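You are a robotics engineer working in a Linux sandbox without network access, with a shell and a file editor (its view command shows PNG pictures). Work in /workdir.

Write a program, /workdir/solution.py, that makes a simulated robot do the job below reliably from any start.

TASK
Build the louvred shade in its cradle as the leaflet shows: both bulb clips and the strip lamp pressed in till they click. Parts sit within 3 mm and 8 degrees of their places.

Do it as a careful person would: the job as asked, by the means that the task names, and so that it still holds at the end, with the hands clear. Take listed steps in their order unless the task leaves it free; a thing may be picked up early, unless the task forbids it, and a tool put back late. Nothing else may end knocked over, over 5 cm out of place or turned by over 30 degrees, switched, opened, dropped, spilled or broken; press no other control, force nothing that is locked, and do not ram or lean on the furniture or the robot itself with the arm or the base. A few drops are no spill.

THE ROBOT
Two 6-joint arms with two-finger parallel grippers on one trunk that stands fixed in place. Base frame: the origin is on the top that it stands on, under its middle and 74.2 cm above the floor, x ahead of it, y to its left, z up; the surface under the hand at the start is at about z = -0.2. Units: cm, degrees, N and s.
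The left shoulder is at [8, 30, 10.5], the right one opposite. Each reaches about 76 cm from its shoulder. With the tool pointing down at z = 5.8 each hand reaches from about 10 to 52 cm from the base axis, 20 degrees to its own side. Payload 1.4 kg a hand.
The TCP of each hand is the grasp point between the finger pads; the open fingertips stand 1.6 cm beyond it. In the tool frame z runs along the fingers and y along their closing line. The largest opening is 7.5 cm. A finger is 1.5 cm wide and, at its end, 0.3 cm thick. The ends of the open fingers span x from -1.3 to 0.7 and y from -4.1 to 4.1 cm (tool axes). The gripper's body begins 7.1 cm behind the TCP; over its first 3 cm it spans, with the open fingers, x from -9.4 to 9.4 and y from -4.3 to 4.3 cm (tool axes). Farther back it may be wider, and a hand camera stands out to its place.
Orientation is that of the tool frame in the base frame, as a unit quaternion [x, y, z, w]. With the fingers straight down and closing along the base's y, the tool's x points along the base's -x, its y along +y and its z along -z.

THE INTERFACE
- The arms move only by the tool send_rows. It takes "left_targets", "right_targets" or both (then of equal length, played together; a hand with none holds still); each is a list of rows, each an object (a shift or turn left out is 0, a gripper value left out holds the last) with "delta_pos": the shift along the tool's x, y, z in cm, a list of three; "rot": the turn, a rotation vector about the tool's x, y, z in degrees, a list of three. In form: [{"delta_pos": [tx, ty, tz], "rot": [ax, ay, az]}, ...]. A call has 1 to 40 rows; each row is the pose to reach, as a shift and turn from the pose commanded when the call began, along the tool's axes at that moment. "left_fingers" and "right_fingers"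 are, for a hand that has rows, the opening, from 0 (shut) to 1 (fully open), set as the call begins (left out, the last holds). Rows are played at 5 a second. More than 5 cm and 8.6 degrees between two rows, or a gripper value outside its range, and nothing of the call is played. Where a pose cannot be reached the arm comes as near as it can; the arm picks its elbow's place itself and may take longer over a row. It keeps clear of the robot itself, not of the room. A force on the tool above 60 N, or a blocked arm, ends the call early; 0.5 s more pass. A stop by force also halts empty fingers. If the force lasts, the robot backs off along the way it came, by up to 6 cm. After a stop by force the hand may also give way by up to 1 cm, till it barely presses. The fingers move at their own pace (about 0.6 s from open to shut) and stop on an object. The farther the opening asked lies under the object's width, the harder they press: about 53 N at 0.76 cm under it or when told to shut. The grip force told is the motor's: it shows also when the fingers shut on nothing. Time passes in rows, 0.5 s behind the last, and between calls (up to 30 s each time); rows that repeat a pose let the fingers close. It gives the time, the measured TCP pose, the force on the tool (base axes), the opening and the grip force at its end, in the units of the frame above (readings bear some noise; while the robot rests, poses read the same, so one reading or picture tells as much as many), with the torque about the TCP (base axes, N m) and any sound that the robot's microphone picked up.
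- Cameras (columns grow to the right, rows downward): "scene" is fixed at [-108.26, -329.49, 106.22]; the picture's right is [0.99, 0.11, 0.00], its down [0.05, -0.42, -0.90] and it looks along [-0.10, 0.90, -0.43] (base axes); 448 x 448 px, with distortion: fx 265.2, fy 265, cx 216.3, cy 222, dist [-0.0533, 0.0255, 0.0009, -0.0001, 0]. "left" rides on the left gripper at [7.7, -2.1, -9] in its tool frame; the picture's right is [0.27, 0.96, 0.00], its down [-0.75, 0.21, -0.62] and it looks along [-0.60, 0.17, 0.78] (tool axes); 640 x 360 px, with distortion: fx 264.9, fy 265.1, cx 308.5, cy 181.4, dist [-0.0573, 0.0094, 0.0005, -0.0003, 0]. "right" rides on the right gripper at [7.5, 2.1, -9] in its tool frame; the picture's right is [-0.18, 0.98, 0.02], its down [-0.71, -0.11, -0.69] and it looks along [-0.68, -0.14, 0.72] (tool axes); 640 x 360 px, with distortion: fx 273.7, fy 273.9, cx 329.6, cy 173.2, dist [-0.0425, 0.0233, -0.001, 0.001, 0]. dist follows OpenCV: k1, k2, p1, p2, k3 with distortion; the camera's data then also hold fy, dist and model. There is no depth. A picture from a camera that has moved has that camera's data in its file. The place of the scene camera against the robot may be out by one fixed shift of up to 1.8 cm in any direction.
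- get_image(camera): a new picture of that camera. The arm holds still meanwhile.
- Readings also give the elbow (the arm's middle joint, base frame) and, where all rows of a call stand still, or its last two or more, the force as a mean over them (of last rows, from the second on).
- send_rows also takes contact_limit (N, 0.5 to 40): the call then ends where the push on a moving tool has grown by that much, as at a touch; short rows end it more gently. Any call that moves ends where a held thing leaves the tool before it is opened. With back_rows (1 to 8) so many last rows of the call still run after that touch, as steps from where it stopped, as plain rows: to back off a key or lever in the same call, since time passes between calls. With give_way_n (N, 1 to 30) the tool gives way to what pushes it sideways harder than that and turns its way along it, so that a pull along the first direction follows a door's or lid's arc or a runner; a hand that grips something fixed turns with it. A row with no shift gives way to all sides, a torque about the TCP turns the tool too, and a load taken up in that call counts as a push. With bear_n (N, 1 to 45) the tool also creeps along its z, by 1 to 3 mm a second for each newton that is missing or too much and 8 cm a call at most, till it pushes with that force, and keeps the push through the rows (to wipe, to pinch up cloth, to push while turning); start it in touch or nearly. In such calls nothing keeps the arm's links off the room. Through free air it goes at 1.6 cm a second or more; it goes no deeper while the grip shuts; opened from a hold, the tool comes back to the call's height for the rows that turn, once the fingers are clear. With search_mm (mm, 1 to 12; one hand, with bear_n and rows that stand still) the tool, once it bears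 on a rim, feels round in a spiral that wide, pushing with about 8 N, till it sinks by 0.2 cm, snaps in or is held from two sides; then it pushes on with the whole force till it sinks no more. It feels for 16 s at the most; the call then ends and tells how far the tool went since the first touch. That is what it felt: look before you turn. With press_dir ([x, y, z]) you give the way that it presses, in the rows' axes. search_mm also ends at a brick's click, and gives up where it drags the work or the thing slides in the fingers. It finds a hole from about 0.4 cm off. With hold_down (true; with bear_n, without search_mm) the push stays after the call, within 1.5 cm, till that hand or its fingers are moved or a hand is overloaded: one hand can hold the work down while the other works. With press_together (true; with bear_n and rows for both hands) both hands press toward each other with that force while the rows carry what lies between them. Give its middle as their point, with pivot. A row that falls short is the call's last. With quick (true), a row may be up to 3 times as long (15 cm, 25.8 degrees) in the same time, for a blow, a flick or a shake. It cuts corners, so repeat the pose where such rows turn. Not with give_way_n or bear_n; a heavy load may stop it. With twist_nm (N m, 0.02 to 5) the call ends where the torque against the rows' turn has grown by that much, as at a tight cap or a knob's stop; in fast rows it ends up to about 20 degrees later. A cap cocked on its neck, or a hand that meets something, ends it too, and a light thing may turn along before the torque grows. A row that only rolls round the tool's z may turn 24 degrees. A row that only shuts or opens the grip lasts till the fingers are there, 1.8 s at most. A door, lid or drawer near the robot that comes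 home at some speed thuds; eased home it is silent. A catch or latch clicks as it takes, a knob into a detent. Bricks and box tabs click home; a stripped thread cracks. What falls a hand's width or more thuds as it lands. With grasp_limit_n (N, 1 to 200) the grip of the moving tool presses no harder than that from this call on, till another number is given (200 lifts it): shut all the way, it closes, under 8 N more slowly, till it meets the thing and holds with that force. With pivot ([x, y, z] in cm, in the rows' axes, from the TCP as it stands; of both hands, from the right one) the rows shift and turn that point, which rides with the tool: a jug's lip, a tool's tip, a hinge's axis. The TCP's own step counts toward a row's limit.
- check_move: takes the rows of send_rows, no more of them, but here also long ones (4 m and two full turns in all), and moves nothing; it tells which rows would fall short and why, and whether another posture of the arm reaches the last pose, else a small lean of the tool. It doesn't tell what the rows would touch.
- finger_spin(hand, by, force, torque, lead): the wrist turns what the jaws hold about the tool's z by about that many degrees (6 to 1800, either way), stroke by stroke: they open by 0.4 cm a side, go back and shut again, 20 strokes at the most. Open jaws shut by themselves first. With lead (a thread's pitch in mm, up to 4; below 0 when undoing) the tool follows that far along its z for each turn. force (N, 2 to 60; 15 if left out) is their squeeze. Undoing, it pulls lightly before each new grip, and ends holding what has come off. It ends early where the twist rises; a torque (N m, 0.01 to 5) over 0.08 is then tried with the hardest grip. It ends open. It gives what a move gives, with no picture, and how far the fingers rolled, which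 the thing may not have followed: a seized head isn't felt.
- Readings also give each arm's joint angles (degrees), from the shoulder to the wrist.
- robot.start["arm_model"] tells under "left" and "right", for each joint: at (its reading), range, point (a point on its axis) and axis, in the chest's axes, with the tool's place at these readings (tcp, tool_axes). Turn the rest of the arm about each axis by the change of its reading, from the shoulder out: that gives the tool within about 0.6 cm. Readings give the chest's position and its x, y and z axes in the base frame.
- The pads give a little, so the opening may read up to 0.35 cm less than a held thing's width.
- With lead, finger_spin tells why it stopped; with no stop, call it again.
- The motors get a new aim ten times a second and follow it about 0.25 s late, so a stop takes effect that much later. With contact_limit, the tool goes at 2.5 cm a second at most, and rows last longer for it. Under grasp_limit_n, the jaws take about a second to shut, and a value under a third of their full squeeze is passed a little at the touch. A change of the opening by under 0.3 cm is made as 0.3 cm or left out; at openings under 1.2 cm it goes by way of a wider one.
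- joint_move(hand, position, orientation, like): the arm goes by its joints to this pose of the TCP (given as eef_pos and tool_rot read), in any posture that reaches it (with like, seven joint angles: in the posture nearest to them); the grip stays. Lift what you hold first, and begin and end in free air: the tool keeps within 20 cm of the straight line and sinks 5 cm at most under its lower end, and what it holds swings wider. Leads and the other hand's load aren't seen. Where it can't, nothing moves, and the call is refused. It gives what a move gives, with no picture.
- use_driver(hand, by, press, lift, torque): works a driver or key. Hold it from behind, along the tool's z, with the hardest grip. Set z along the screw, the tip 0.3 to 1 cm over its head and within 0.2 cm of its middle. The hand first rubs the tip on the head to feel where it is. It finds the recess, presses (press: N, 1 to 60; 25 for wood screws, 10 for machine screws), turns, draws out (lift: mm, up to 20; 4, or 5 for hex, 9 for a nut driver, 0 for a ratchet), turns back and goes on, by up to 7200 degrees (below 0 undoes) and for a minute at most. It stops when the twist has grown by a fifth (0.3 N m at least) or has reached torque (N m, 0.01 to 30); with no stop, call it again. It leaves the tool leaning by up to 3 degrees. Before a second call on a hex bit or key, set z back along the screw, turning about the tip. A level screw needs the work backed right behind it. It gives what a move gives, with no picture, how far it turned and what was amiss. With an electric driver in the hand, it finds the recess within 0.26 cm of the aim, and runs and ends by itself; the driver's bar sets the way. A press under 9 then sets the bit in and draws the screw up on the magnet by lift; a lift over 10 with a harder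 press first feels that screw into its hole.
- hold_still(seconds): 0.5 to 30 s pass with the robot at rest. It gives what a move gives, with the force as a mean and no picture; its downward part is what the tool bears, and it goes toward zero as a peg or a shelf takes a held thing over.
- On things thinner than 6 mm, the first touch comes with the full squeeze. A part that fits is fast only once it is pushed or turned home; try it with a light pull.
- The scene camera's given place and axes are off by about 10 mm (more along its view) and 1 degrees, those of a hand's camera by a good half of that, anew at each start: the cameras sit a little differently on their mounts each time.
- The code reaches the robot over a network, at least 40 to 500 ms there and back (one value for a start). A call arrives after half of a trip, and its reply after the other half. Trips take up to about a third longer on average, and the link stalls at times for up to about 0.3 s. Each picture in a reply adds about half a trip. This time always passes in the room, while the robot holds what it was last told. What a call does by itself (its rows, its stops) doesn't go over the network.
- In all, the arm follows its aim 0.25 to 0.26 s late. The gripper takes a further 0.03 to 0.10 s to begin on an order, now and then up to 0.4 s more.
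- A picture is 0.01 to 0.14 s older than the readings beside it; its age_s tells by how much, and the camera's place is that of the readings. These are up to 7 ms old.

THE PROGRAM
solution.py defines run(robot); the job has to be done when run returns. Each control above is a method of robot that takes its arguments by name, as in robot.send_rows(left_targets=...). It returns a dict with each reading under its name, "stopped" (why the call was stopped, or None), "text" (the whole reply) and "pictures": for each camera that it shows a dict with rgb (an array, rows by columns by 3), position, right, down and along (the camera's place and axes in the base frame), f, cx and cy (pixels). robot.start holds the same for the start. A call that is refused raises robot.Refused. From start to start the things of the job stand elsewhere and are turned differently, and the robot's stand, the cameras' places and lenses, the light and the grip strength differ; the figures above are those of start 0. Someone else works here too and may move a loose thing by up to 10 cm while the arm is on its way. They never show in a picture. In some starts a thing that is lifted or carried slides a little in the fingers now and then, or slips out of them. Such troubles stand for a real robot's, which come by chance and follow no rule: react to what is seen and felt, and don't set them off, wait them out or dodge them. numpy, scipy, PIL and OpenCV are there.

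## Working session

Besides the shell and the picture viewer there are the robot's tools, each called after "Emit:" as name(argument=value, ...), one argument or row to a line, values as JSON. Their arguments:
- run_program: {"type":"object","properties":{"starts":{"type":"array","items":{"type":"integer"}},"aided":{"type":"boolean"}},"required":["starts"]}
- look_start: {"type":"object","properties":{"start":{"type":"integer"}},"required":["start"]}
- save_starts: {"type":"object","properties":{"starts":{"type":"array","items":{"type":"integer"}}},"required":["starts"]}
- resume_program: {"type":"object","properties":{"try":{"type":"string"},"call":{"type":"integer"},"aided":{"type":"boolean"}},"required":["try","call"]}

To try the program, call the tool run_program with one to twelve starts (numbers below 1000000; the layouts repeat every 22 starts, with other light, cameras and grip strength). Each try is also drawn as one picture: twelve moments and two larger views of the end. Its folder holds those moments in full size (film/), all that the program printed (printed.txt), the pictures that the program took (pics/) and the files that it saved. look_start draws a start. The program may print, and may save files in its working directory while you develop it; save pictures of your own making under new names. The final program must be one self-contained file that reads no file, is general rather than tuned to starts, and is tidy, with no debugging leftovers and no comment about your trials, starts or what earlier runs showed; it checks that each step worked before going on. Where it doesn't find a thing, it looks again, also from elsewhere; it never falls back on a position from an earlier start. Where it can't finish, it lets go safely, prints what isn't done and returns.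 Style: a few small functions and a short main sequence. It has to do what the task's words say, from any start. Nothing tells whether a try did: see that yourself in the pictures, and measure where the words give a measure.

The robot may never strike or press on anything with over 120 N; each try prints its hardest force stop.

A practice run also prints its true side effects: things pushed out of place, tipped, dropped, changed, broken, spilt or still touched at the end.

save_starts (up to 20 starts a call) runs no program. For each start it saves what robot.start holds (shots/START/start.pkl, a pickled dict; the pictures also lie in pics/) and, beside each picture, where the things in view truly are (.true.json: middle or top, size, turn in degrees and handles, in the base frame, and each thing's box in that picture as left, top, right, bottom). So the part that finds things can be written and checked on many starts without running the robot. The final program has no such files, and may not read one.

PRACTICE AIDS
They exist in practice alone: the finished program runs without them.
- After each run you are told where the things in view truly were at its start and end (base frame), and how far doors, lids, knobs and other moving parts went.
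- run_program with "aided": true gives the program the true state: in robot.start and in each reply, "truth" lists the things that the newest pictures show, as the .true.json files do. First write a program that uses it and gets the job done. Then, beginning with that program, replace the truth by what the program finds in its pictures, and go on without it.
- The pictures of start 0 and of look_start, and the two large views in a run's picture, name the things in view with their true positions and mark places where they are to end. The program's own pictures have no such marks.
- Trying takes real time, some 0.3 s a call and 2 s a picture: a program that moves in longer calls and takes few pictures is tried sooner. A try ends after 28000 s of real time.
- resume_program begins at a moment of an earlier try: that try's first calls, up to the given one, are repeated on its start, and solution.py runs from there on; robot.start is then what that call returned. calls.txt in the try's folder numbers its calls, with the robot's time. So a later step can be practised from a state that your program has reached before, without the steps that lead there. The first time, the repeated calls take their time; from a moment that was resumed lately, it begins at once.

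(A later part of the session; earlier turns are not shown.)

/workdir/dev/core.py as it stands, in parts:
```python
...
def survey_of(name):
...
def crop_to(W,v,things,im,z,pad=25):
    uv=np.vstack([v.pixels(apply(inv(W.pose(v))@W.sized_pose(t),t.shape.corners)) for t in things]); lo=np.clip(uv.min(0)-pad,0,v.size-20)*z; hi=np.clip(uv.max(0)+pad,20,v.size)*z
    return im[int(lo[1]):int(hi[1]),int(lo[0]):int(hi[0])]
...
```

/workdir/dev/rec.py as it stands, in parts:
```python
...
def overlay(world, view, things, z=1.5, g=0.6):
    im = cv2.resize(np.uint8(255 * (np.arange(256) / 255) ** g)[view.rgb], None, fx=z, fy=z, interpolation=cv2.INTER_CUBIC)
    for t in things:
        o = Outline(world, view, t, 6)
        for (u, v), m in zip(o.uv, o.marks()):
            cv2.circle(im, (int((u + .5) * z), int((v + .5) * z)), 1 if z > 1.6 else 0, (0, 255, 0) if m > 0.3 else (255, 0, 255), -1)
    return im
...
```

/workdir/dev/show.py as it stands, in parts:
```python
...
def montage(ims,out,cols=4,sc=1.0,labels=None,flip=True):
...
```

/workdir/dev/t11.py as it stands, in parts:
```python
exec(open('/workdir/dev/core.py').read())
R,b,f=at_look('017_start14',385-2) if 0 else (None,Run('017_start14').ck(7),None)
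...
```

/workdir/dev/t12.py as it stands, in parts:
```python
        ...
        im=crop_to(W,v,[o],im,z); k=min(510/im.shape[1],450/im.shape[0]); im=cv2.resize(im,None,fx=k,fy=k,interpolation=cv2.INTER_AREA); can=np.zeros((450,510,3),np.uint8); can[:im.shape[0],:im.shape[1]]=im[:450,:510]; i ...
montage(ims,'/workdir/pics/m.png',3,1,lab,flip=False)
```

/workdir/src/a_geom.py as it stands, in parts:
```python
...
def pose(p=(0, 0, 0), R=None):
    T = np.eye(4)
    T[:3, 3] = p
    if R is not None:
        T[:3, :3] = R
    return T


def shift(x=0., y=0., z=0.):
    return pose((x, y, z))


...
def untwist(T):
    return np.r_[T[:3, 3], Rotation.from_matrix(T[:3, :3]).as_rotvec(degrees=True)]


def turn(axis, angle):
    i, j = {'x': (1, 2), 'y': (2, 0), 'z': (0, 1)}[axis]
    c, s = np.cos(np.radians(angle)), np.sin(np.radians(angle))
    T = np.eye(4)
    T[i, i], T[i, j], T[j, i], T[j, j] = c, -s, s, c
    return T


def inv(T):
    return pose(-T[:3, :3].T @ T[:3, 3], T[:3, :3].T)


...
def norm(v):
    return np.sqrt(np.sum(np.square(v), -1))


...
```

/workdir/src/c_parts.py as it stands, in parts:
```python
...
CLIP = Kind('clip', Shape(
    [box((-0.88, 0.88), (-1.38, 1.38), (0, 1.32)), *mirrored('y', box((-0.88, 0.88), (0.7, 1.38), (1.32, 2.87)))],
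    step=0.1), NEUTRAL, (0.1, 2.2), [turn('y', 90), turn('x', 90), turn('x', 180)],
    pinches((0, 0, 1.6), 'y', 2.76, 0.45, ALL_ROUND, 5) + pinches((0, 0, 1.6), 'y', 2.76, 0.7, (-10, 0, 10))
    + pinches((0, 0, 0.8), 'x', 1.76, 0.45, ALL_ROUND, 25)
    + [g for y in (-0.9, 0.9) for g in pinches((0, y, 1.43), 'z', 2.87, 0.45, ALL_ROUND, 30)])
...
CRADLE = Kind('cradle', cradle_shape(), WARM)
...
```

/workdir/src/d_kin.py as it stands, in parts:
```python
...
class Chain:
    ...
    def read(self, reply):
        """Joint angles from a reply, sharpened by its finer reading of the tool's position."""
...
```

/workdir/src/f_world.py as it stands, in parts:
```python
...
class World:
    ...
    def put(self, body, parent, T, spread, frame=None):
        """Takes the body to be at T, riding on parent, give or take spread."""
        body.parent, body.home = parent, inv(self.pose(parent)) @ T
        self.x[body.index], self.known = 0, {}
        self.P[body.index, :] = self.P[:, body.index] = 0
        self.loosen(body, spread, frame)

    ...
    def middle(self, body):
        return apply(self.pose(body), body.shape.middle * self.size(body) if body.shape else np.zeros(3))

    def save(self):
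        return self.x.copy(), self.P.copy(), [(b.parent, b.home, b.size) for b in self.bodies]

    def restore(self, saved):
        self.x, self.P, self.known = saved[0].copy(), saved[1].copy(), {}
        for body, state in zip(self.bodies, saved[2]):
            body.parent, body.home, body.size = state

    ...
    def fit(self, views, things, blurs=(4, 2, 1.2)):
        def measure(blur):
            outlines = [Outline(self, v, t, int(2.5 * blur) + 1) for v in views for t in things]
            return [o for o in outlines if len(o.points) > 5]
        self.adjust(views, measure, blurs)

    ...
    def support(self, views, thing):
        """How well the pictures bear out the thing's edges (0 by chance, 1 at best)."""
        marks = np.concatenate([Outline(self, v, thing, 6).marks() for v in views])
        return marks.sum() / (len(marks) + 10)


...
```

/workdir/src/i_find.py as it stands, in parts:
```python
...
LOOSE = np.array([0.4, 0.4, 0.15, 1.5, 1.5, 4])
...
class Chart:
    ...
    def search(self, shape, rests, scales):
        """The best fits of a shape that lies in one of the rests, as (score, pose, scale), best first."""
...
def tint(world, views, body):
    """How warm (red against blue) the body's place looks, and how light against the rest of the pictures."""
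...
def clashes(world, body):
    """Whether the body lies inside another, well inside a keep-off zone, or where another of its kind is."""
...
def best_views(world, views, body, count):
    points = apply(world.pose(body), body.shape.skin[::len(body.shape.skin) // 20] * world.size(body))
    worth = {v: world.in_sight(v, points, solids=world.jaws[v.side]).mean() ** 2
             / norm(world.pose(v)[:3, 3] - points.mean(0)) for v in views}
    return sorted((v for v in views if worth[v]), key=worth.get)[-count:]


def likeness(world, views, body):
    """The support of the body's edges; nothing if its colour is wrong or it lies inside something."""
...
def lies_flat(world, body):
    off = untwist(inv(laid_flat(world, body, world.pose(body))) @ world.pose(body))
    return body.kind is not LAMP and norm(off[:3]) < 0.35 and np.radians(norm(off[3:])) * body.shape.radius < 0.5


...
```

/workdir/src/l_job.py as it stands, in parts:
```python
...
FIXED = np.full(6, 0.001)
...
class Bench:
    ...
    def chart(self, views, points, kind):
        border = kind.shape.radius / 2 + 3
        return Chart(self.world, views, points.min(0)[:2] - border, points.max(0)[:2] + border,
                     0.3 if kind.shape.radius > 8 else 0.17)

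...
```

Emit:
run_program(
  starts=[4,8,2,7,9,10],
  aided=true,
)

```text
start 4: the program ran to its end; ended at 235 s after 102 calls; force stops 0; side effects: tr trough is still touched; picture: runs/018_start4/film.png
truly, at the start (base frame, cm): slotted trough middle [23.7, 25.2, 2.9], turned 94.0 degrees; brass louvre middle [35.2, -29.2, 1.9], turned 3.0 degrees; brass louvre middle [38.5, -29.0, 1.9], turned 3.0 degrees; brass louvre middle [41.5, -28.8, 1.9], turned 3.0 degrees; brass louvre middle [44.6, -28.6, 1.9], turned 3.0 degrees; brass louvre middle [47.8, -28.5, 1.9], turned 3.0 degrees; brass louvre middle [50.9, -28.3, 1.9], turned 3.0 degrees; walnut end cheek middle [32.1, -29.4, 3.8], turned 3.0 degrees; walnut end cheek middle [54.1, -28.1, 3.8], turned 3.0 degrees; strip lamp middle [45.4, 3.6, 1.2], turned -83.0 degrees; dimmer packet middle [38.5, -43.9, 1.3], turned -9.0 degrees; white spares box inner wall middle [40.4, -54.7, 0.1], turned to 0.0 degrees (shut 90.0, open 0.0); white spares box wall top middle [40.4, -57.4, 0.1], turned to 0.0 degrees (shut 90.0, open 0.0); white spares box front wall middle [40.4, -60.0, 0.1], turned to -0.0 degrees (shut 90.0, open 0.0); white spares box left front ear middle [53.4, -59.9, 0.1], turned to -0.0 degrees (shut 90.0, open 0.0); leaflet middle [64.0, 2.1, 13.2], turned -87.0 degrees
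truly, at the end (base frame, cm): slotted trough middle [38.3, -4.9, 8.9], turned 93.0 degrees; reflector strip middle [19.5, -10.3, 0.6], turned 88.0 degrees; brass louvre middle [35.2, -29.2, 1.9], turned 3.0 degrees; brass louvre middle [38.5, -29.0, 1.9], turned 3.0 degrees; brass louvre middle [41.5, -28.8, 1.9], turned 3.0 degrees; brass louvre middle [44.6, -28.6, 1.9], turned 3.0 degrees; brass louvre middle [47.8, -28.5, 1.9], turned 3.0 degrees; brass louvre middle [50.9, -28.3, 1.9], turned 3.0 degrees; walnut end cheek middle [32.1, -29.4, 3.8], turned 3.0 degrees; walnut end cheek middle [54.1, -28.1, 3.8], turned 3.0 degrees; bulb clip middle [14.1, -33.3, 0.9], turned 74.0 degrees; bulb clip middle [30.4, -20.9, 0.9], turned 53.0 degrees; dimmer packet middle [38.5, -43.9, 1.3], turned -9.0 degrees; leaflet middle [64.0, 2.1, 13.2], turned -87.0 degrees; white spares box right front ear middle [27.4, -59.8, 0.1], turned to -0.0 degrees (shut 90.0, open 0.0); white spares box inner wall middle [40.4, -54.7, 0.1], turned to 0.0 degrees (shut 90.0, open 0.0)
truly, parts that move: white spares box inner wall turns from 90 (shut) to 0 (open) degrees: 0 at the start, 0 to 0 on the way, 0 at the end; white spares box wall top turns from 90 (shut) to 0 (open) degrees: 0 at the start, 0 to 0 on the way, 0 at the end; white spares box front wall turns from 90 (shut) to 0 (open) degrees: -0 at the start, -0 to -0 on the way, -0 at the end; white spares box left front ear turns from 90 (shut) to 0 (open) degrees: -0 at the start, -0 to -0 on the way, -0 at the end; white spares box right side turns from 90 (shut) to 0 (open) degrees: 0 at the start, 0 to 0 on the way, 0 at the end; white spares box right front ear turns from 90 (shut) to 0 (open) degrees: -0 at the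 start, -0 to -0 on the way, -0 at the end
trough: the cradle is not in its place
trough: the cradle is not in its place
trough: the cradle is not in its place
trough: the cradle is not in its place
trough: the cradle is not in its place
trough: the cradle is not in its place
too many troubles

start 8: the program ran to its end; ended at 1364 s after 645 calls; force stops 0; side effects: none; picture: runs/018_start8/film.png
truly, at the start (base frame, cm): slotted trough middle [33.8, 19.8, 2.3], turned -139.0 degrees; reflector strip middle [19.4, -2.1, 0.1], turned -175.0 degrees; brass louvre middle [33.9, -29.0, 1.3], turned 0.0 degrees; brass louvre middle [37.1, -29.1, 1.3], turned 0.0 degrees; brass louvre middle [40.2, -29.1, 1.3], turned 0.0 degrees; brass louvre middle [43.1, -29.1, 1.3], turned 0.0 degrees; brass louvre middle [46.3, -29.1, 1.3], turned 0.0 degrees; brass louvre middle [49.2, -29.1, 1.3], turned 0.0 degrees; walnut end cheek middle [30.9, -29.0, 3.2], turned 0.0 degrees; walnut end cheek middle [52.3, -29.1, 3.2], turned 0.0 degrees; bulb clip middle [17.6, -26.4, 0.4], turned 66.0 degrees; bulb clip middle [45.9, -3.2, 0.4], turned -135.0 degrees; strip lamp middle [49.8, -2.1, 1.7], turned -90.0 degrees; dimmer packet middle [36.5, -43.4, 0.8], turned -47.0 degrees; white spares box inner wall middle [37.9, -56.0, -0.4], turned to 0.0 degrees (shut 90.0, open 0.0); white spares box wall top middle [36.9, -58.4, -0.4], turned to 0.0 degrees (shut 90.0, open 0.0)
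truly, at the end (base frame, cm): slotted trough middle [38.2, -5.0, 3.5], turned 89.0 degrees; reflector strip middle [38.3, -5.0, 1.7], turned -91.0 degrees; brass louvre middle [38.1, -9.9, 6.1], turned 89.0 degrees; brass louvre middle [38.2, -3.4, 6.1], turned -91.0 degrees; brass louvre middle [38.1, -6.6, 6.1], turned 89.0 degrees; brass louvre middle [38.1, -13.1, 6.1], turned 89.0 degrees; brass louvre middle [38.2, -0.2, 6.1], turned 89.0 degrees; brass louvre middle [38.3, 3.1, 6.1], turned 89.0 degrees; walnut end cheek middle [38.4, 8.4, 4.4], turned -90.0 degrees; walnut end cheek middle [38.1, -18.4, 4.4], turned 89.0 degrees; bulb clip middle [38.1, -16.2, 2.6], turned -91.0 degrees; bulb clip middle [38.3, 6.2, 2.6], turned -91.0 degrees; strip lamp middle [38.2, -5.0, 3.2], turned -91.0 degrees; dimmer packet middle [36.5, -43.4, 0.8], turned -47.0 degrees; white spares box right front ear middle [23.9, -55.8, -0.4], turned to -0.0 degrees (shut 90.0, open 0.0); white spares box inner wall middle [37.9, -56.0, -0.4], turned to 0.0 degrees (shut 90.0, open 0.0)
truly, parts that move: white spares box inner wall turns from 90 (shut) to 0 (open) degrees: 0 at the start, 0 to 0 on the way, 0 at the end; white spares box wall top turns from 90 (shut) to 0 (open) degrees: 0 at the start, 0 to 0 on the way, 0 at the end; white spares box right front ear turns from 90 (shut) to 0 (open) degrees: -0 at the start, -0 to -0 on the way, -0 at the end; white spares box front wall turns from 90 (shut) to 0 (open) degrees: -0 at the start, -0 to -0 on the way, -0 at the end; white spares box right side turns from 90 (shut) to 0 (open) degrees: 0 at the start, 0 to 0 on the way, 0 at the end
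clip: it is not where it was

start 2: the program ran to its end; ended at 573 s after 264 calls; force stops 0; side effects: the hand isn't clear of tr clip0; picture: runs/018_start2/film.png
truly, at the start (base frame, cm): slotted trough middle [36.4, 24.3, 1.7], turned 151.0 degrees; reflector strip middle [16.6, -1.7, -0.3], turned 84.0 degrees; brass louvre middle [35.4, -28.7, 0.8], turned 1.0 degrees; brass louvre middle [38.3, -28.6, 0.8], turned 1.0 degrees; brass louvre middle [41.1, -28.6, 0.8], turned 1.0 degrees; brass louvre middle [43.8, -28.6, 0.8], turned 1.0 degrees; brass louvre middle [46.8, -28.5, 0.8], turned 1.0 degrees; brass louvre middle [49.4, -28.5, 0.8], turned 1.0 degrees; walnut end cheek middle [32.6, -28.7, 2.5], turned 1.0 degrees; walnut end cheek middle [52.3, -28.4, 2.5], turned 1.0 degrees; strip lamp middle [50.2, -1.5, 1.1], turned -89.0 degrees; dimmer packet middle [34.5, -42.6, 1.3], turned -12.0 degrees; white spares box inner wall middle [35.5, -52.1, -0.8], turned to 0.0 degrees (shut 90.0, open 0.0); white spares box wall top middle [35.1, -54.7, -0.8], turned to 0.0 degrees (shut 90.0, open 0.0); white spares box front wall middle [34.8, -57.3, -0.8], turned to -0.0 degrees (shut 90.0, open 0.0); white spares box left front ear middle [47.7, -58.9, -0.8], turned to -0.0 degrees (shut 90.0, open 0.0)
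truly, at the end (base frame, cm): slotted trough middle [38.6, -4.5, 2.8], turned 91.0 degrees; brass louvre middle [35.4, -28.7, 0.8], turned 1.0 degrees; brass louvre middle [38.3, -28.6, 0.8], turned 1.0 degrees; brass louvre middle [41.1, -28.6, 0.8], turned 1.0 degrees; brass louvre middle [43.8, -28.6, 0.8], turned 1.0 degrees; brass louvre middle [46.8, -28.5, 0.8], turned 1.0 degrees; brass louvre middle [49.4, -28.5, 0.8], turned 1.0 degrees; walnut end cheek middle [32.6, -28.7, 2.5], turned 1.0 degrees; walnut end cheek middle [52.3, -28.4, 2.5], turned 1.0 degrees; bulb clip middle [20.7, -13.7, -0.1], turned -118.0 degrees; strip lamp middle [50.2, -1.5, 1.1], turned -89.0 degrees; dimmer packet middle [34.5, -42.6, 1.3], turned -12.0 degrees; white spares box inner wall middle [35.5, -52.1, -0.8], turned to 0.0 degrees (shut 90.0, open 0.0)
truly, parts that move: white spares box inner wall turns from 90 (shut) to 0 (open) degrees: 0 at the start, 0 to 0 on the way, 0 at the end; white spares box wall top turns from 90 (shut) to 0 (open) degrees: 0 at the start, 0 to 0 on the way, 0 at the end; white spares box front wall turns from 90 (shut) to 0 (open) degrees: -0 at the start, -0 to -0 on the way, -0 at the end; white spares box left front ear turns from 90 (shut) to 0 (open) degrees: -0 at the start, -0 to -0 on the way, -0 at the end; white spares box right side turns from 90 (shut) to 0 (open) degrees: 0 at the start, 0 to 0 on the way, 0 at the end; white spares box right front ear turns from 90 (shut) to 0 (open) degrees: -0 at the start, -0 to -0 on the way, -0 at the end; white spares box left side turns from 90 (shut) to 0 (open) degrees: 0 at the start, 0 to 0 on the way, 0 at the end; white spares box back wall turns from 90 (shut) to 0 (open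) degrees: -0 at the start, -0 to -0 on the way, -0 at the end
clip: the arm fell short
clip: the arm fell short
clip: the arm fell short
clip: the arm fell short
clip: the arm fell short
clip: the arm fell short
too many troubles

start 7: the program ran to its end; ended at 1136 s after 586 calls; force stops 0; side effects: none; picture: runs/018_start7/film.png
truly, at the start (base frame, cm): slotted trough middle [33.5, 23.7, 2.3], turned -52.0 degrees; brass louvre middle [33.3, -30.3, 1.4], turned -2.0 degrees; brass louvre middle [36.3, -30.4, 1.4], turned -2.0 degrees; brass louvre middle [39.2, -30.5, 1.4], turned -2.0 degrees; brass louvre middle [41.9, -30.6, 1.4], turned -2.0 degrees; brass louvre middle [44.9, -30.6, 1.4], turned -2.0 degrees; brass louvre middle [47.6, -30.7, 1.4], turned -2.0 degrees; walnut end cheek middle [30.6, -30.3, 3.1], turned -2.0 degrees; walnut end cheek middle [50.5, -30.8, 3.1], turned -2.0 degrees; bulb clip middle [45.9, -19.4, 0.5], turned 55.0 degrees; strip lamp middle [49.3, -3.8, 1.7], turned -92.0 degrees; dimmer packet middle [30.8, -42.3, 1.1], turned -40.0 degrees; white spares box inner wall middle [31.0, -54.9, -0.2], turned to 0.0 degrees (shut 90.0, open 0.0); white spares box wall top middle [30.7, -57.6, -0.2], turned to 0.0 degrees (shut 90.0, open 0.0); white spares box left front ear middle [43.5, -61.1, -0.2], turned to -0.0 degrees (shut 90.0, open 0.0); white spares box front wall middle [30.5, -60.3, -0.2], turned to -0.0 degrees (shut 90.0, open 0.0)
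truly, at the end (base frame, cm): slotted trough middle [37.6, -6.5, 3.4], turned -91.0 degrees; reflector strip middle [37.6, -6.5, 1.7], turned -92.0 degrees; brass louvre middle [37.4, -11.1, 5.8], turned 88.0 degrees; brass louvre middle [37.7, -2.0, 5.8], turned 89.0 degrees; brass louvre middle [37.6, -5.0, 5.8], turned 89.0 degrees; brass louvre middle [37.7, 1.1, 5.8], turned 89.0 degrees; brass louvre middle [37.5, -8.0, 5.8], turned 89.0 degrees; brass louvre middle [37.4, -14.1, 5.8], turned 88.0 degrees; walnut end cheek middle [37.9, 5.9, 4.3], turned 88.0 degrees; walnut end cheek middle [37.2, -19.0, 4.3], turned 88.0 degrees; bulb clip middle [37.9, 3.9, 2.6], turned -92.0 degrees; strip lamp middle [37.6, -6.5, 3.1], turned -91.0 degrees; dimmer packet middle [30.8, -42.3, 1.1], turned -40.0 degrees; white spares box inner wall middle [31.0, -54.9, -0.2], turned to 0.0 degrees (shut 90.0, open 0.0); white spares box wall top middle [30.7, -57.6, -0.2], turned to 0.0 degrees (shut 90.0, open 0.0); white spares box right front ear middle [17.6, -59.0, -0.2], turned to -0.0 degrees (shut 90.0, open 0.0)
truly, parts that move: white spares box inner wall turns from 90 (shut) to 0 (open) degrees: 0 at the start, 0 to 0 on the way, 0 at the end; white spares box wall top turns from 90 (shut) to 0 (open) degrees: 0 at the start, 0 to 0 on the way, 0 at the end; white spares box left front ear turns from 90 (shut) to 0 (open) degrees: -0 at the start, -0 to -0 on the way, -0 at the end; white spares box front wall turns from 90 (shut) to 0 (open) degrees: -0 at the start, -0 to -0 on the way, -0 at the end; white spares box right side turns from 90 (shut) to 0 (open) degrees: 0 at the start, 0 to 0 on the way, 0 at the end; white spares box right front ear turns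 from 90 (shut) to 0 (open) degrees: -0 at the start, -0 to -0 on the way, -0 at the end; white spares box left side turns from 90 (shut) to 0 (open) degrees: 0 at the start, 0 to 0 on the way, 0 at the end
clip: it is not where it was

start 9: the program ran to its end; ended at 687 s after 412 calls; force stops 0; side effects: tr trough is still touched; tr reflector is still touched; picture: runs/018_start9/film.png
truly, at the start (base frame, cm): slotted trough middle [27.3, 28.7, 2.1], turned -175.0 degrees; reflector strip middle [14.0, 5.4, -0.1], turned -82.0 degrees; brass louvre middle [31.5, -28.3, 1.1], turned 4.0 degrees; brass louvre middle [34.7, -28.0, 1.1], turned 4.0 degrees; brass louvre middle [37.8, -27.8, 1.1], turned 4.0 degrees; brass louvre middle [40.7, -27.7, 1.1], turned 4.0 degrees; brass louvre middle [44.0, -27.4, 1.1], turned 4.0 degrees; brass louvre middle [46.9, -27.3, 1.1], turned 4.0 degrees; walnut end cheek middle [28.5, -28.5, 3.0], turned 4.0 degrees; walnut end cheek middle [50.1, -27.0, 3.0], turned 4.0 degrees; strip lamp middle [45.4, -0.3, 1.5], turned -86.0 degrees; dimmer packet middle [34.9, -43.6, 0.5], turned -2.0 degrees; white spares box inner wall middle [38.5, -53.6, -0.6], turned to 0.0 degrees (shut 90.0, open 0.0); white spares box wall top middle [38.1, -56.3, -0.6], turned to 0.0 degrees (shut 90.0, open 0.0); white spares box front wall middle [37.7, -58.9, -0.6], turned to -0.0 degrees (shut 90.0, open 0.0); leaflet middle [59.0, 0.9, 12.5], turned -85.0 degrees
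truly, at the end (base frame, cm): slotted trough middle [34.6, 1.2, 5.6], turned 94.0 degrees; reflector strip middle [32.1, -4.1, 5.3], turned -88.0 degrees; brass louvre middle [31.5, -28.3, 1.1], turned 4.0 degrees; brass louvre middle [34.7, -28.0, 1.1], turned 4.0 degrees; brass louvre middle [37.8, -27.8, 1.1], turned 4.0 degrees; brass louvre middle [40.7, -27.7, 1.1], turned 4.0 degrees; brass louvre middle [44.0, -27.4, 1.1], turned 4.0 degrees; brass louvre middle [46.9, -27.3, 1.1], turned 4.0 degrees; walnut end cheek middle [28.5, -28.5, 3.0], turned 4.0 degrees; walnut end cheek middle [50.1, -27.0, 3.0], turned 4.0 degrees; bulb clip middle [25.7, -36.1, 0.1], turned 71.0 degrees; bulb clip middle [16.6, -24.0, 0.1], turned 118.0 degrees; strip lamp middle [45.4, -0.3, 1.5], turned -86.0 degrees; dimmer packet middle [34.9, -43.6, 0.5], turned -2.0 degrees; leaflet middle [59.0, 0.9, 12.5], turned -85.0 degrees; white spares box inner wall middle [38.5, -53.6, -0.6], turned to 0.0 degrees (shut 90.0, open 0.0)
truly, parts that move: white spares box inner wall turns from 90 (shut) to 0 (open) degrees: 0 at the start, 0 to 0 on the way, 0 at the end; white spares box wall top turns from 90 (shut) to 0 (open) degrees: 0 at the start, 0 to 0 on the way, 0 at the end; white spares box front wall turns from 90 (shut) to 0 (open) degrees: -0 at the start, -0 to -0 on the way, -0 at the end; white spares box left front ear turns from 90 (shut) to 0 (open) degrees: -0 at the start, -0 to -0 on the way, -0 at the end; white spares box right side turns from 90 (shut) to 0 (open) degrees: 0 at the start, 0 to 0 on the way, 0 at the end; white spares box right front ear turns from 90 (shut) to 0 (open) degrees: -0 at the start, -0 to -0 on the way, -0 at the end; white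 spares box left side turns from 90 (shut) to 0 (open) degrees: 0 at the start, 0 to 0 on the way, 0 at the end; white spares box back wall turns from 90 (shut) to 0 (open) degrees: -0 at the start, -0 to -0 on the way, -0 at the end
trough: it does not go in
reflector: the trough is not in its place
reflector: the trough is not in its place
reflector: the trough is not in its place
reflector: the trough is not in its place
reflector: the trough is not in its place
too many troubles

start 10: the program ran to its end; ended at 927 s after 498 calls; force stops 0; side effects: none; picture: runs/018_start10/film.png
truly, at the start (base frame, cm): slotted trough middle [38.7, 25.8, 2.9], turned 10.0 degrees; reflector strip middle [15.1, -5.9, 0.7], turned 96.0 degrees; brass louvre middle [34.5, -31.3, 1.9], turned 1.0 degrees; brass louvre middle [37.8, -31.2, 1.9], turned 1.0 degrees; brass louvre middle [40.9, -31.1, 1.9], turned 1.0 degrees; brass louvre middle [43.9, -31.1, 1.9], turned 1.0 degrees; brass louvre middle [47.2, -31.0, 1.9], turned 1.0 degrees; brass louvre middle [50.1, -30.9, 1.9], turned 1.0 degrees; walnut end cheek middle [31.4, -31.3, 3.8], turned 1.0 degrees; walnut end cheek middle [53.4, -30.9, 3.8], turned 1.0 degrees; bulb clip middle [44.7, -24.2, 0.9], turned 169.0 degrees; strip lamp middle [49.9, -3.9, 2.3], turned -89.0 degrees; dimmer packet middle [28.2, -50.5, 1.4], turned -19.0 degrees; white spares box left front ear middle [41.3, -60.2, 0.1], turned to -0.0 degrees (shut 90.0, open 0.0); leaflet middle [64.1, -3.2, 13.2], turned -87.0 degrees; white spares box inner wall middle [27.4, -61.0, 0.1], turned to 0.0 degrees (shut 90.0, open 0.0)
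truly, at the end (base frame, cm): slotted trough middle [38.3, -7.3, 4.1], turned -89.0 degrees; reflector strip middle [38.3, -7.4, 2.2], turned 91.0 degrees; brass louvre middle [38.3, -8.9, 6.8], turned 91.0 degrees; brass louvre middle [38.2, -5.7, 6.8], turned 91.0 degrees; brass louvre middle [38.3, -12.3, 6.8], turned 91.0 degrees; brass louvre middle [38.4, -15.7, 6.8], turned 91.0 degrees; brass louvre middle [38.0, 1.1, 6.8], turned 91.0 degrees; brass louvre middle [38.1, -2.3, 6.8], turned 91.0 degrees; walnut end cheek middle [38.0, 6.4, 5.1], turned 91.0 degrees; walnut end cheek middle [38.6, -21.0, 5.1], turned -89.0 degrees; bulb clip middle [38.5, -18.8, 3.2], turned 92.0 degrees; bulb clip middle [38.0, 4.2, 3.2], turned -88.0 degrees; strip lamp middle [38.3, -7.3, 3.8], turned -89.0 degrees; dimmer packet middle [28.2, -50.5, 1.4], turned -19.0 degrees; white spares box inner wall middle [27.4, -61.0, 0.1], turned to 0.0 degrees (shut 90.0, open 0.0); white spares box wall top middle [28.5, -63.4, 0.1], turned to 0.0 degrees (shut 90.0, open 0.0)
truly, parts that move: white spares box left front ear turns from 90 (shut) to 0 (open) degrees: -0 at the start, -0 to -0 on the way, -0 at the end; white spares box inner wall turns from 90 (shut) to 0 (open) degrees: 0 at the start, 0 to 0 on the way, 0 at the end; white spares box wall top turns from 90 (shut) to 0 (open) degrees: 0 at the start, 0 to 0 on the way, 0 at the end; white spares box front wall turns from 90 (shut) to 0 (open) degrees: -0 at the start, -0 to -0 on the way, -0 at the end; white spares box left side turns from 90 (shut) to 0 (open) degrees: 0 at the start, 0 to 0 on the way, 0 at the end; white spares box right front ear turns from 90 (shut) to 0 (open) degrees: -0 at the start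, -0 to -0 on the way, -0 at the end
```

```bash
cd /workdir; dev/l 018_start4 68 94 "lag|find" 30; echo; dev/l 018_start9 66 130 "lag" 50
```

```text
69 gauge [0 0 -.93]
69 hemmed clip 54.08 47.99
69 hemmed lamp 109.70 71.83
69 plan 2 left 71.83 3.32 [39.30 22.78 1.31 0 0 120.0] cpu 28
72   view lamp [.64 .60 .58]
72 seen [-.03 -.02 -.09 0 -.2 .1]
74   view lamp [.61 .60 .57]
76 grip [-.17 .01 -.20 -.3 0 -.1] 2.51 2.62
77 load .67
78   view lamp [.15 .69 .65]
78 in hand [-.11 .04 -.07 0 .2 -.2]
78 plan 2 left 11.50 3.32 [39.30 22.78 1.31 0 0 120.0] cpu 28
80   view lamp [.71 .68 .59]
80 in hand =
86   view lamp [.21 .17 .71]
86 === 0 trough cpu 28
86 plan 0 left 27.57 2.31 [38.34 -4.38 1.08 -.1 0 94.3] cpu 28
88   view trough [.58 .54 .50]
88 seen [-.03 0 .02 0 0 0]
90   view trough [.60 .57 .53]
92 grip [.07 .06 .09 -.2 -.2 -.1] .31 .31
93 load 1.14
94   view trough [.31 .57 .53]
94 in hand [-.01 .04 0 .1 0 .4]

66 find cradle .58 .30 [32.40 -3.97 2.29]
66 cradle [32.42 -3.92 0 0 0 -85.2] 1.03 [-1.98 15.54 0 0 0 0]
66 scan 0 [.77 2.30 5.75]
66 find rack .38 .30 [37.96 -27.54 3.58]
66 find trough .33 .30 [28.25 29.12 2.84]
66 find reflector .72 .30 [12.06 5.23 .67]
66 find lamp .67 .30 [43.62 .03 1.99]
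66 find packet .66 .30 [33.66 -43.19 1.75]
66 find clip .54 .30 [24.44 -36.26 .73]
66 find clip .33 .30 [45.50 .52 1.59]
66 gauge [0 0 .65]
66 hemmed lamp 37.30 False
66 === 0 trough cpu 25
66 plan 0 left 14.67 2.31 [32.43 -3.94 1.07 0 -.1 -85.2] cpu 25
69   view trough [.43 .40 .33]
69 seen [.02 .01 0 0 0 0]
71   view trough [.45 .42 .38]
73 grip [.24 -.02 -.07 0 .6 -.2] .27 .31
74 load 1.82
75   view trough [.04 .53 .49]
75 in hand [.02 .06 0 -.1 -.3 .3]
77   view trough [.40 .41 .37] [.75]
77 in hand [0 .01 0 -.1 .2 -.1] [.11 .19 5.18 .6 -.2 .2] T[33.7, -.5, 8.5] 94.0 1
80   view trough [.49 .45 .41] [.66]
80 in hand = [.38 .28 3.31 .8 -.4 -.1] T[33.7, -.4, 6.7] 94.0 1
83 lined 3 [.12 -.05 0 -.2 .3 .1] 3.37
84 peck [.17 .04 1.79 .8 -1.4 .1] T[34.0, -.6, 5.2] 94.0 1
85 down [1.13 .23 1.55 -1.5 -1.6 -.2] T[33.6, .4, 5.0] 94.0 3
88   view trough [.33 .46 .42] [.76]
88 in hand [-.01 0 -.01 -.2 1.0 0] [.15 .22 3.38 .3 -1.1 .1] T[33.7, -.6, 6.8] 94.0 1
89 lined 1 [.05 .02 0 -.5 1.5 -.2] 3.31
90 peck [.09 .34 1.99 1.0 -2.4 -.6] T[33.8, -.7, 5.5] 93.0 2
91 down [.81 .22 1.64 -.9 -.4 -.6] T[33.6, .1, 5.1] 93.0 2
94   view trough [.22 .46 .42] [.74]
94 in hand [-.01 0 -.02 0 1.4 0] [.13 .20 3.26 .4 -1.5 0] T[33.7, -.6, 6.7] 94.0 1
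96 lined 2 [.04 -.10 0 -.4 .9 .2] 3.19
97 peck [-.21 .20 1.78 1.0 -1.8 1.3] T[33.7, -1.0, 5.3] 95.0 2
98 down [1.35 .11 1.20 -1.1 -2.2 1.3] T[33.6, .4, 4.8] 95.0 3
101   view trough [.19 .46 .42] [.71]
101 in hand [-.01 0 -.02 0 1.7 0] [.11 .19 3.42 .4 -1.7 0] T[33.7, -.7, 6.8] 94.0 1
106 lined 5 [.14 .05 0 1.0 3.3 0] 3.43
107 peck [.45 -.49 2.23 -.6 -3.9 -1.6] T[34.5, -.5, 5.8] 92.0 3
108 down [.98 -.12 1.58 -1.1 -.6 -1.8] T[34.1, .2, 5.1] 92.0 2
111   view trough [.15 .43 .39] [.75]
111 in hand [-.01 0 -.02 0 1.8 0] [.18 .02 3.24 .4 -1.7 0] T[33.9, -.7, 6.6] 94.0 1
116 lined 5 [.01 -.13 0 -.3 1.8 .2] 3.23
117 peck [.05 -.02 2.11 .8 -2.4 .2] T[34.0, -.9, 5.6] 94.0 2
118 down [.72 .32 1.51 -.5 -.5 .1] T[33.6, 0, 5.0] 94.0 2
121   view trough [.11 .42 .37] [.73]
121 in hand [-.03 .01 -.02 -.1 2.4 0] [.26 0 3.34 .3 -2.3 .3] T[33.9, -.6, 6.8] 94.0 2
```

```bash
cd /workdir && dev/l 018_start4 95 97; cat > dev/t14.py <<'E'
"""t14 run partindex: redo the find"""
exec(open('/workdir/dev/core.py').read())
R,b,views,th=survey_of(sys.argv[1]); W=b.world; p=b.parts[int(sys.argv[2])]
print([(t['name'],t['centre'],t['yaw']) for t in th if p.kind.name in t['name']])
p.home=None
ch=b.chart(views,b.area,p.kind if p.kind is CLIP else CRADLE); G=ch.search(p.shape,p.kind.rests,[W.scale]); st=W.save(); k=0; ims=[];lab=[]
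for i,(sc,T,_) in enumerate(G):
    W.restore(st); W.put(p,None,T,LOOSE); m=W.middle(p)
    near=not clashes(W,p) and best_views(W,views,p,7)
    if near and likeness(W,near,p):
        W.fit(near,[p]); print(i,round(sc,3),m,'->',W.middle(p),len(near),round(likeness(W,near,p),2),np.round(tint(W,near,p),2),lies_flat(W,p)); k+=1
        if str(k) in sys.argv[3:]:
            for v in near[-3:]:
                z=2; im=crop_to(W,v,[p],overlay(W,v,[p],z),z); s=min(510/im.shape[1],400/im.shape[0]); im=cv2.resize(im,None,fx=s,fy=s,interpolation=cv2.INTER_AREA); c=np.zeros((400,510,3),np.uint8); c[:im.shape[0],:im.shape[1]]=im[:400,:510]; ims.append(c); lab.append(f'{k}:{v.n}')
        if k==12: break
if ims: montage(ims,'/workdir/pics/m.png',3,1,lab,flip=False)
E
python dev/t14.py 018_start9 3; python dev/t14.py 018_start9 0 1
```

```text
96   view trough [.55 .52 .48] [0]
96 in hand = [.68 -.07 4.36 .2 -1.7 0] T[38.0, -4.4, 8.4] 93.0 1
96 TROUBLE the cradle is not in its place
[('bulb clip', [25.7, -36.1, 0.1], 71.0), ('bulb clip', [16.6, -24.0, 0.1], 118.0)]
4 0.187 [ 27.67 -43.75   1.48] -> [ 27.65 -43.68   1.34] 7 0.14 [0.08 1.08] True
22 0.13 [ 39.91 -44.09   1.48] -> [ 39.97 -44.65   1.46] 7 0.2 [0.09 1.17] True
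25 0.128 [45.52  0.62  1.48] -> [45.5   0.53  1.57] 7 0.33 [-0.02  1.01] True
30 0.125 [45.69 -1.08  1.48] -> [45.61 -0.82  1.69] 7 0.31 [-0.02  1.  ] True
37 0.121 [ 39.91 -43.41   1.48] -> [ 40.02 -43.87   1.33] 7 0.18 [0.09 1.16] True
56 0.11 [12.88 16.77  1.42] -> [12.94 16.48  1.39] 7 0.13 [-0.03  1.27] True
61 0.108 [ 30.05 -46.81   1.48] -> [ 30.11 -46.84   1.1 ] 7 0.3 [-0.08  1.24] False
63 0.108 [47.05 -6.69  0.91] -> [47.1  -6.64  0.89] 7 0.17 [-0.    1.38] True
75 0.104 [16.28 -5.33  1.42] -> [16.32 -5.62  1.12] 7 0.14 [-0.02  1.36] True
84 0.101 [46.54 -2.1   0.91] -> [46.6  -1.81  0.77] 7 0.11 [-0.02  1.03] True
85 0.101 [46.71 -3.46  0.91] -> [46.84 -3.54  0.76] 7 0.14 [-0.02  1.4 ] True
91 0.1 [46.88 -5.33  0.91] -> [46.98 -5.38  0.8 ] 7 0.14 [-0.02  1.45] True
[('slotted trough', [27.3, 28.7, 2.1], -175.0)]
2 0.275 [26.78 28.97  2.87] -> [26.51 28.91  2.83] 7 0.3 [0.24 0.88] True
3 0.27 [28.28 28.97  2.87] -> [28.27 29.08  2.85] 7 0.32 [0.25 0.81] True
6 0.241 [31.28 29.27  2.87] -> [31.37 29.42  2.78] 7 0.27 [0.27 0.74] True
7 0.237 [30.08 29.27  2.87] -> [30.64 29.38  2.87] 7 0.26 [0.26 0.77] True
9 0.221 [33.38 29.57  2.87] -> [33.79 29.67  2.92] 7 0.22 [0.24 0.86] True
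11 0.196 [34.88 29.87  2.87] -> [34.84 29.81  2.93] 7 0.26 [0.21 0.92] True
12 0.191 [36.08 29.87  2.87] -> [36.28 29.95  2.96] 7 0.2 [0.21 0.97] True
15 0.167 [38.18 30.17  2.87] -> [38.06 30.14  2.98] 7 0.2 [0.2  0.97] True
20 0.14 [41.48 30.47  2.87] -> [41.26 30.47  3.03] 7 0.17 [0.17 1.31] True
45 0.108 [24.68 31.97  2.87] -> [24.8  32.1   2.48] 7 0.09 [0.23 1.26] False
47 0.103 [30.68 32.57  2.87] -> [30.7  32.53  2.82] 7 0.05 [0.23 1.01] True
52 0.098 [45.38 30.77  2.87] -> [45.12 30.8   3.08] 7 0.1 [0.11 1.54] True
```

View /workdir/pics/m.png

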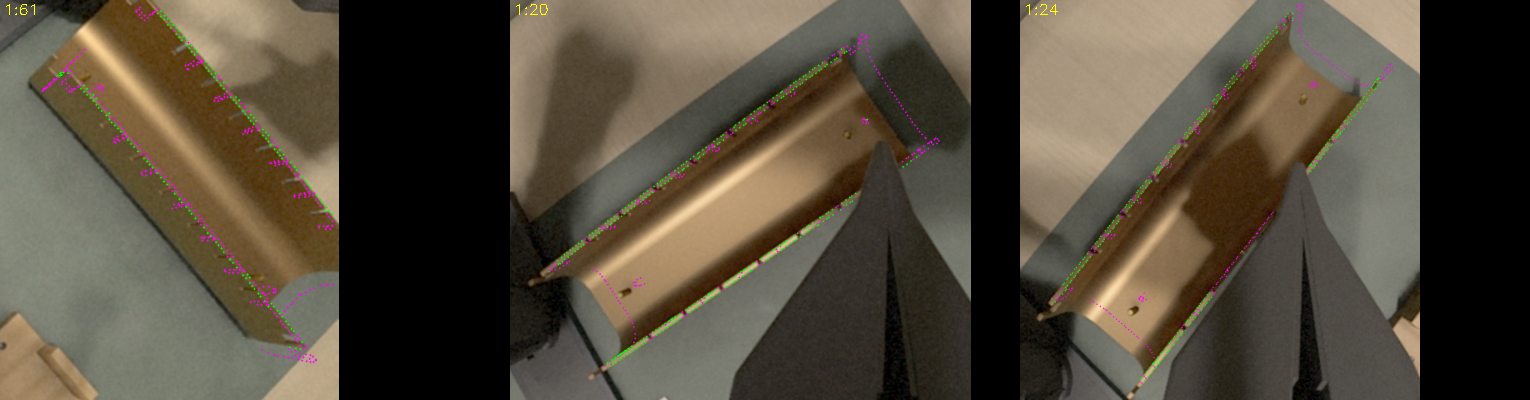

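```bash
cd /workdir && cat > dev/t11.py <<'E'
exec(open('/workdir/dev/core.py').read())
R,b,views,th=survey_of('018_start9'); W=b.world; p=b.parts[3]; p.home=None
ch=b.chart(views,b.area,CLIP); G=ch.search(p.shape,p.kind.rests,[W.scale]); st=W.save(); ims=[];lab=[]
print(W.x[W.errors['left']],W.x[W.errors['right']],untwist(W.pose(W.stand)),sep='\n')
for i,(sc,T,_) in enumerate(G):
    W.restore(st); W.put(p,None,T,LOOSE); m=W.middle(p)
    if norm(m[:2]-[15.3,-24])<2.5:
        near=best_views(W,views,p,7); print(i,round(sc,3),m,clashes(W,p),np.round(tint(W,near,p),2),end=' '); W.fit(near,[p]); print(round(W.support(near,p),2))
        if not ims:
            for v in near[-6:]:
                z=5; im=crop_to(W,v,[p],overlay(W,v,[p],z),z,15); s=min(250/im.shape[1],250/im.shape[0]); im=cv2.resize(im,None,fx=s,fy=s,interpolation=cv2.INTER_AREA); c=np.zeros((250,250,3),np.uint8); c[:im.shape[0],:im.shape[1]]=im[:250,:250]; ims.append(c); lab.append(f'{v.n}')
montage(ims,'/workdir/pics/m.png',6,1,lab,flip=False)
E
python dev/t11.py
```

```text
[ 1.2  -0.33  1.78  3.85  0.91 -3.35  0.01  0.05  0.04  0.23  0.25  0.22  0.16  0.13  0.14  0.14  0.13  0.09  0.05  0.   -0.13 -0.22  0.52  1.07 -0.51 -0.96  0.22 -0.12]
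[ 1.45 -0.36  2.    0.64  1.3  -3.52  0.04  0.08  0.04  0.38  0.16  0.19  0.14  0.13  0.14  0.08  0.17  0.06 -0.07  0.04  0.21  0.01  0.16  0.09 -0.33  0.33 -0.34 -0.1 ]
[-0.    0.    1.18  0.01 -0.84 -0.  ]Traceback (most recent call last):
  File "/workdir/dev/t11.py", line 12, in <module>
    montage(ims,'/workdir/pics/m.png',6,1,lab,flip=False)
    ~~~~~~~^^^^^^^^^^^^^^^^^^^^^^^^^^^^^^^^^^^^^^^^^^^^^^
  File "/workdir/dev/show.py", line 11, in montage
    h=max(t.shape[0] for t in T); w=max(t.shape[1] for t in T)
ValueError: max() iterable argument is empty
```

View /workdir/pics/m.png

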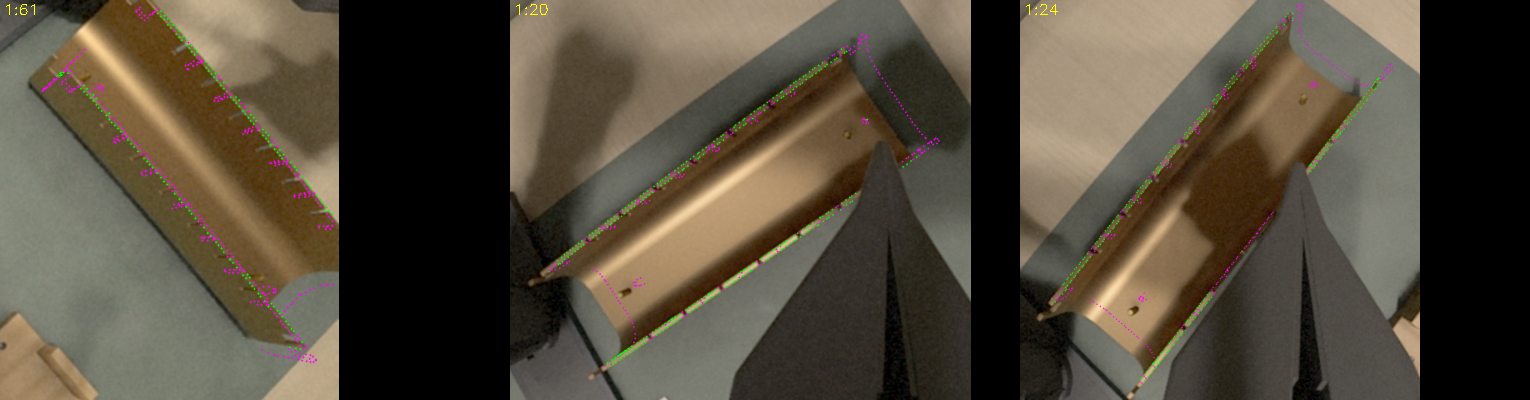

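```bash
cd /workdir && cat > dev/t11.py <<'E'
exec(open('/workdir/dev/core.py').read())
R,b,views,th=survey_of('018_start9'); W=b.world; p=b.parts[3]; ims=[];lab=[]
W.put(p,None,shift(15.3,-24)@turn('z',118)@CLIP.rests[1],FIXED)
ch=b.chart(views,b.area,CLIP); print(ch.low, ch.low+ch.cell*np.array(ch.cells), norm(b.area-[15.3,-24,0]).min(), untwist(inv(W.pose(b.cradle))@W.pose(p)))
for v in best_views(W,views,p,6):
    z=5; im=crop_to(W,v,[p],overlay(W,v,[],z),z,15); s=min(250/im.shape[1],250/im.shape[0]); im=cv2.resize(im,None,fx=s,fy=s,interpolation=cv2.INTER_AREA); c=np.zeros((250,250,3),np.uint8); c[:im.shape[0],:im.shape[1]]=im[:250,:250]; ims.append(c); lab.append(f'{v.n}')
montage(ims,'/workdir/pics/m.png',6,1,lab,flip=False)
G=ch.search(p.shape,p.kind.rests,[W.scale]); print([(round(s,2),T[:2,3].round()) for s,T,_ in G[:6]], G[-1][0])
E
python dev/t11.py
```

```text
[  5.06 -50.04] [64.9  42.27] 1.6001799394300977 [-19.89  18.18   0.87 -18.2   88.61  18.23]
[(np.float32(0.24), array([ 29., -42.])), (np.float32(0.23), array([ 29., -43.])), (np.float32(0.19), array([ 38., -42.])), (np.float32(0.19), array([ 32., -42.])), (np.float32(0.19), array([ 28., -44.])), (np.float32(0.18), array([ 29., -45.]))] 0.06702127
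```

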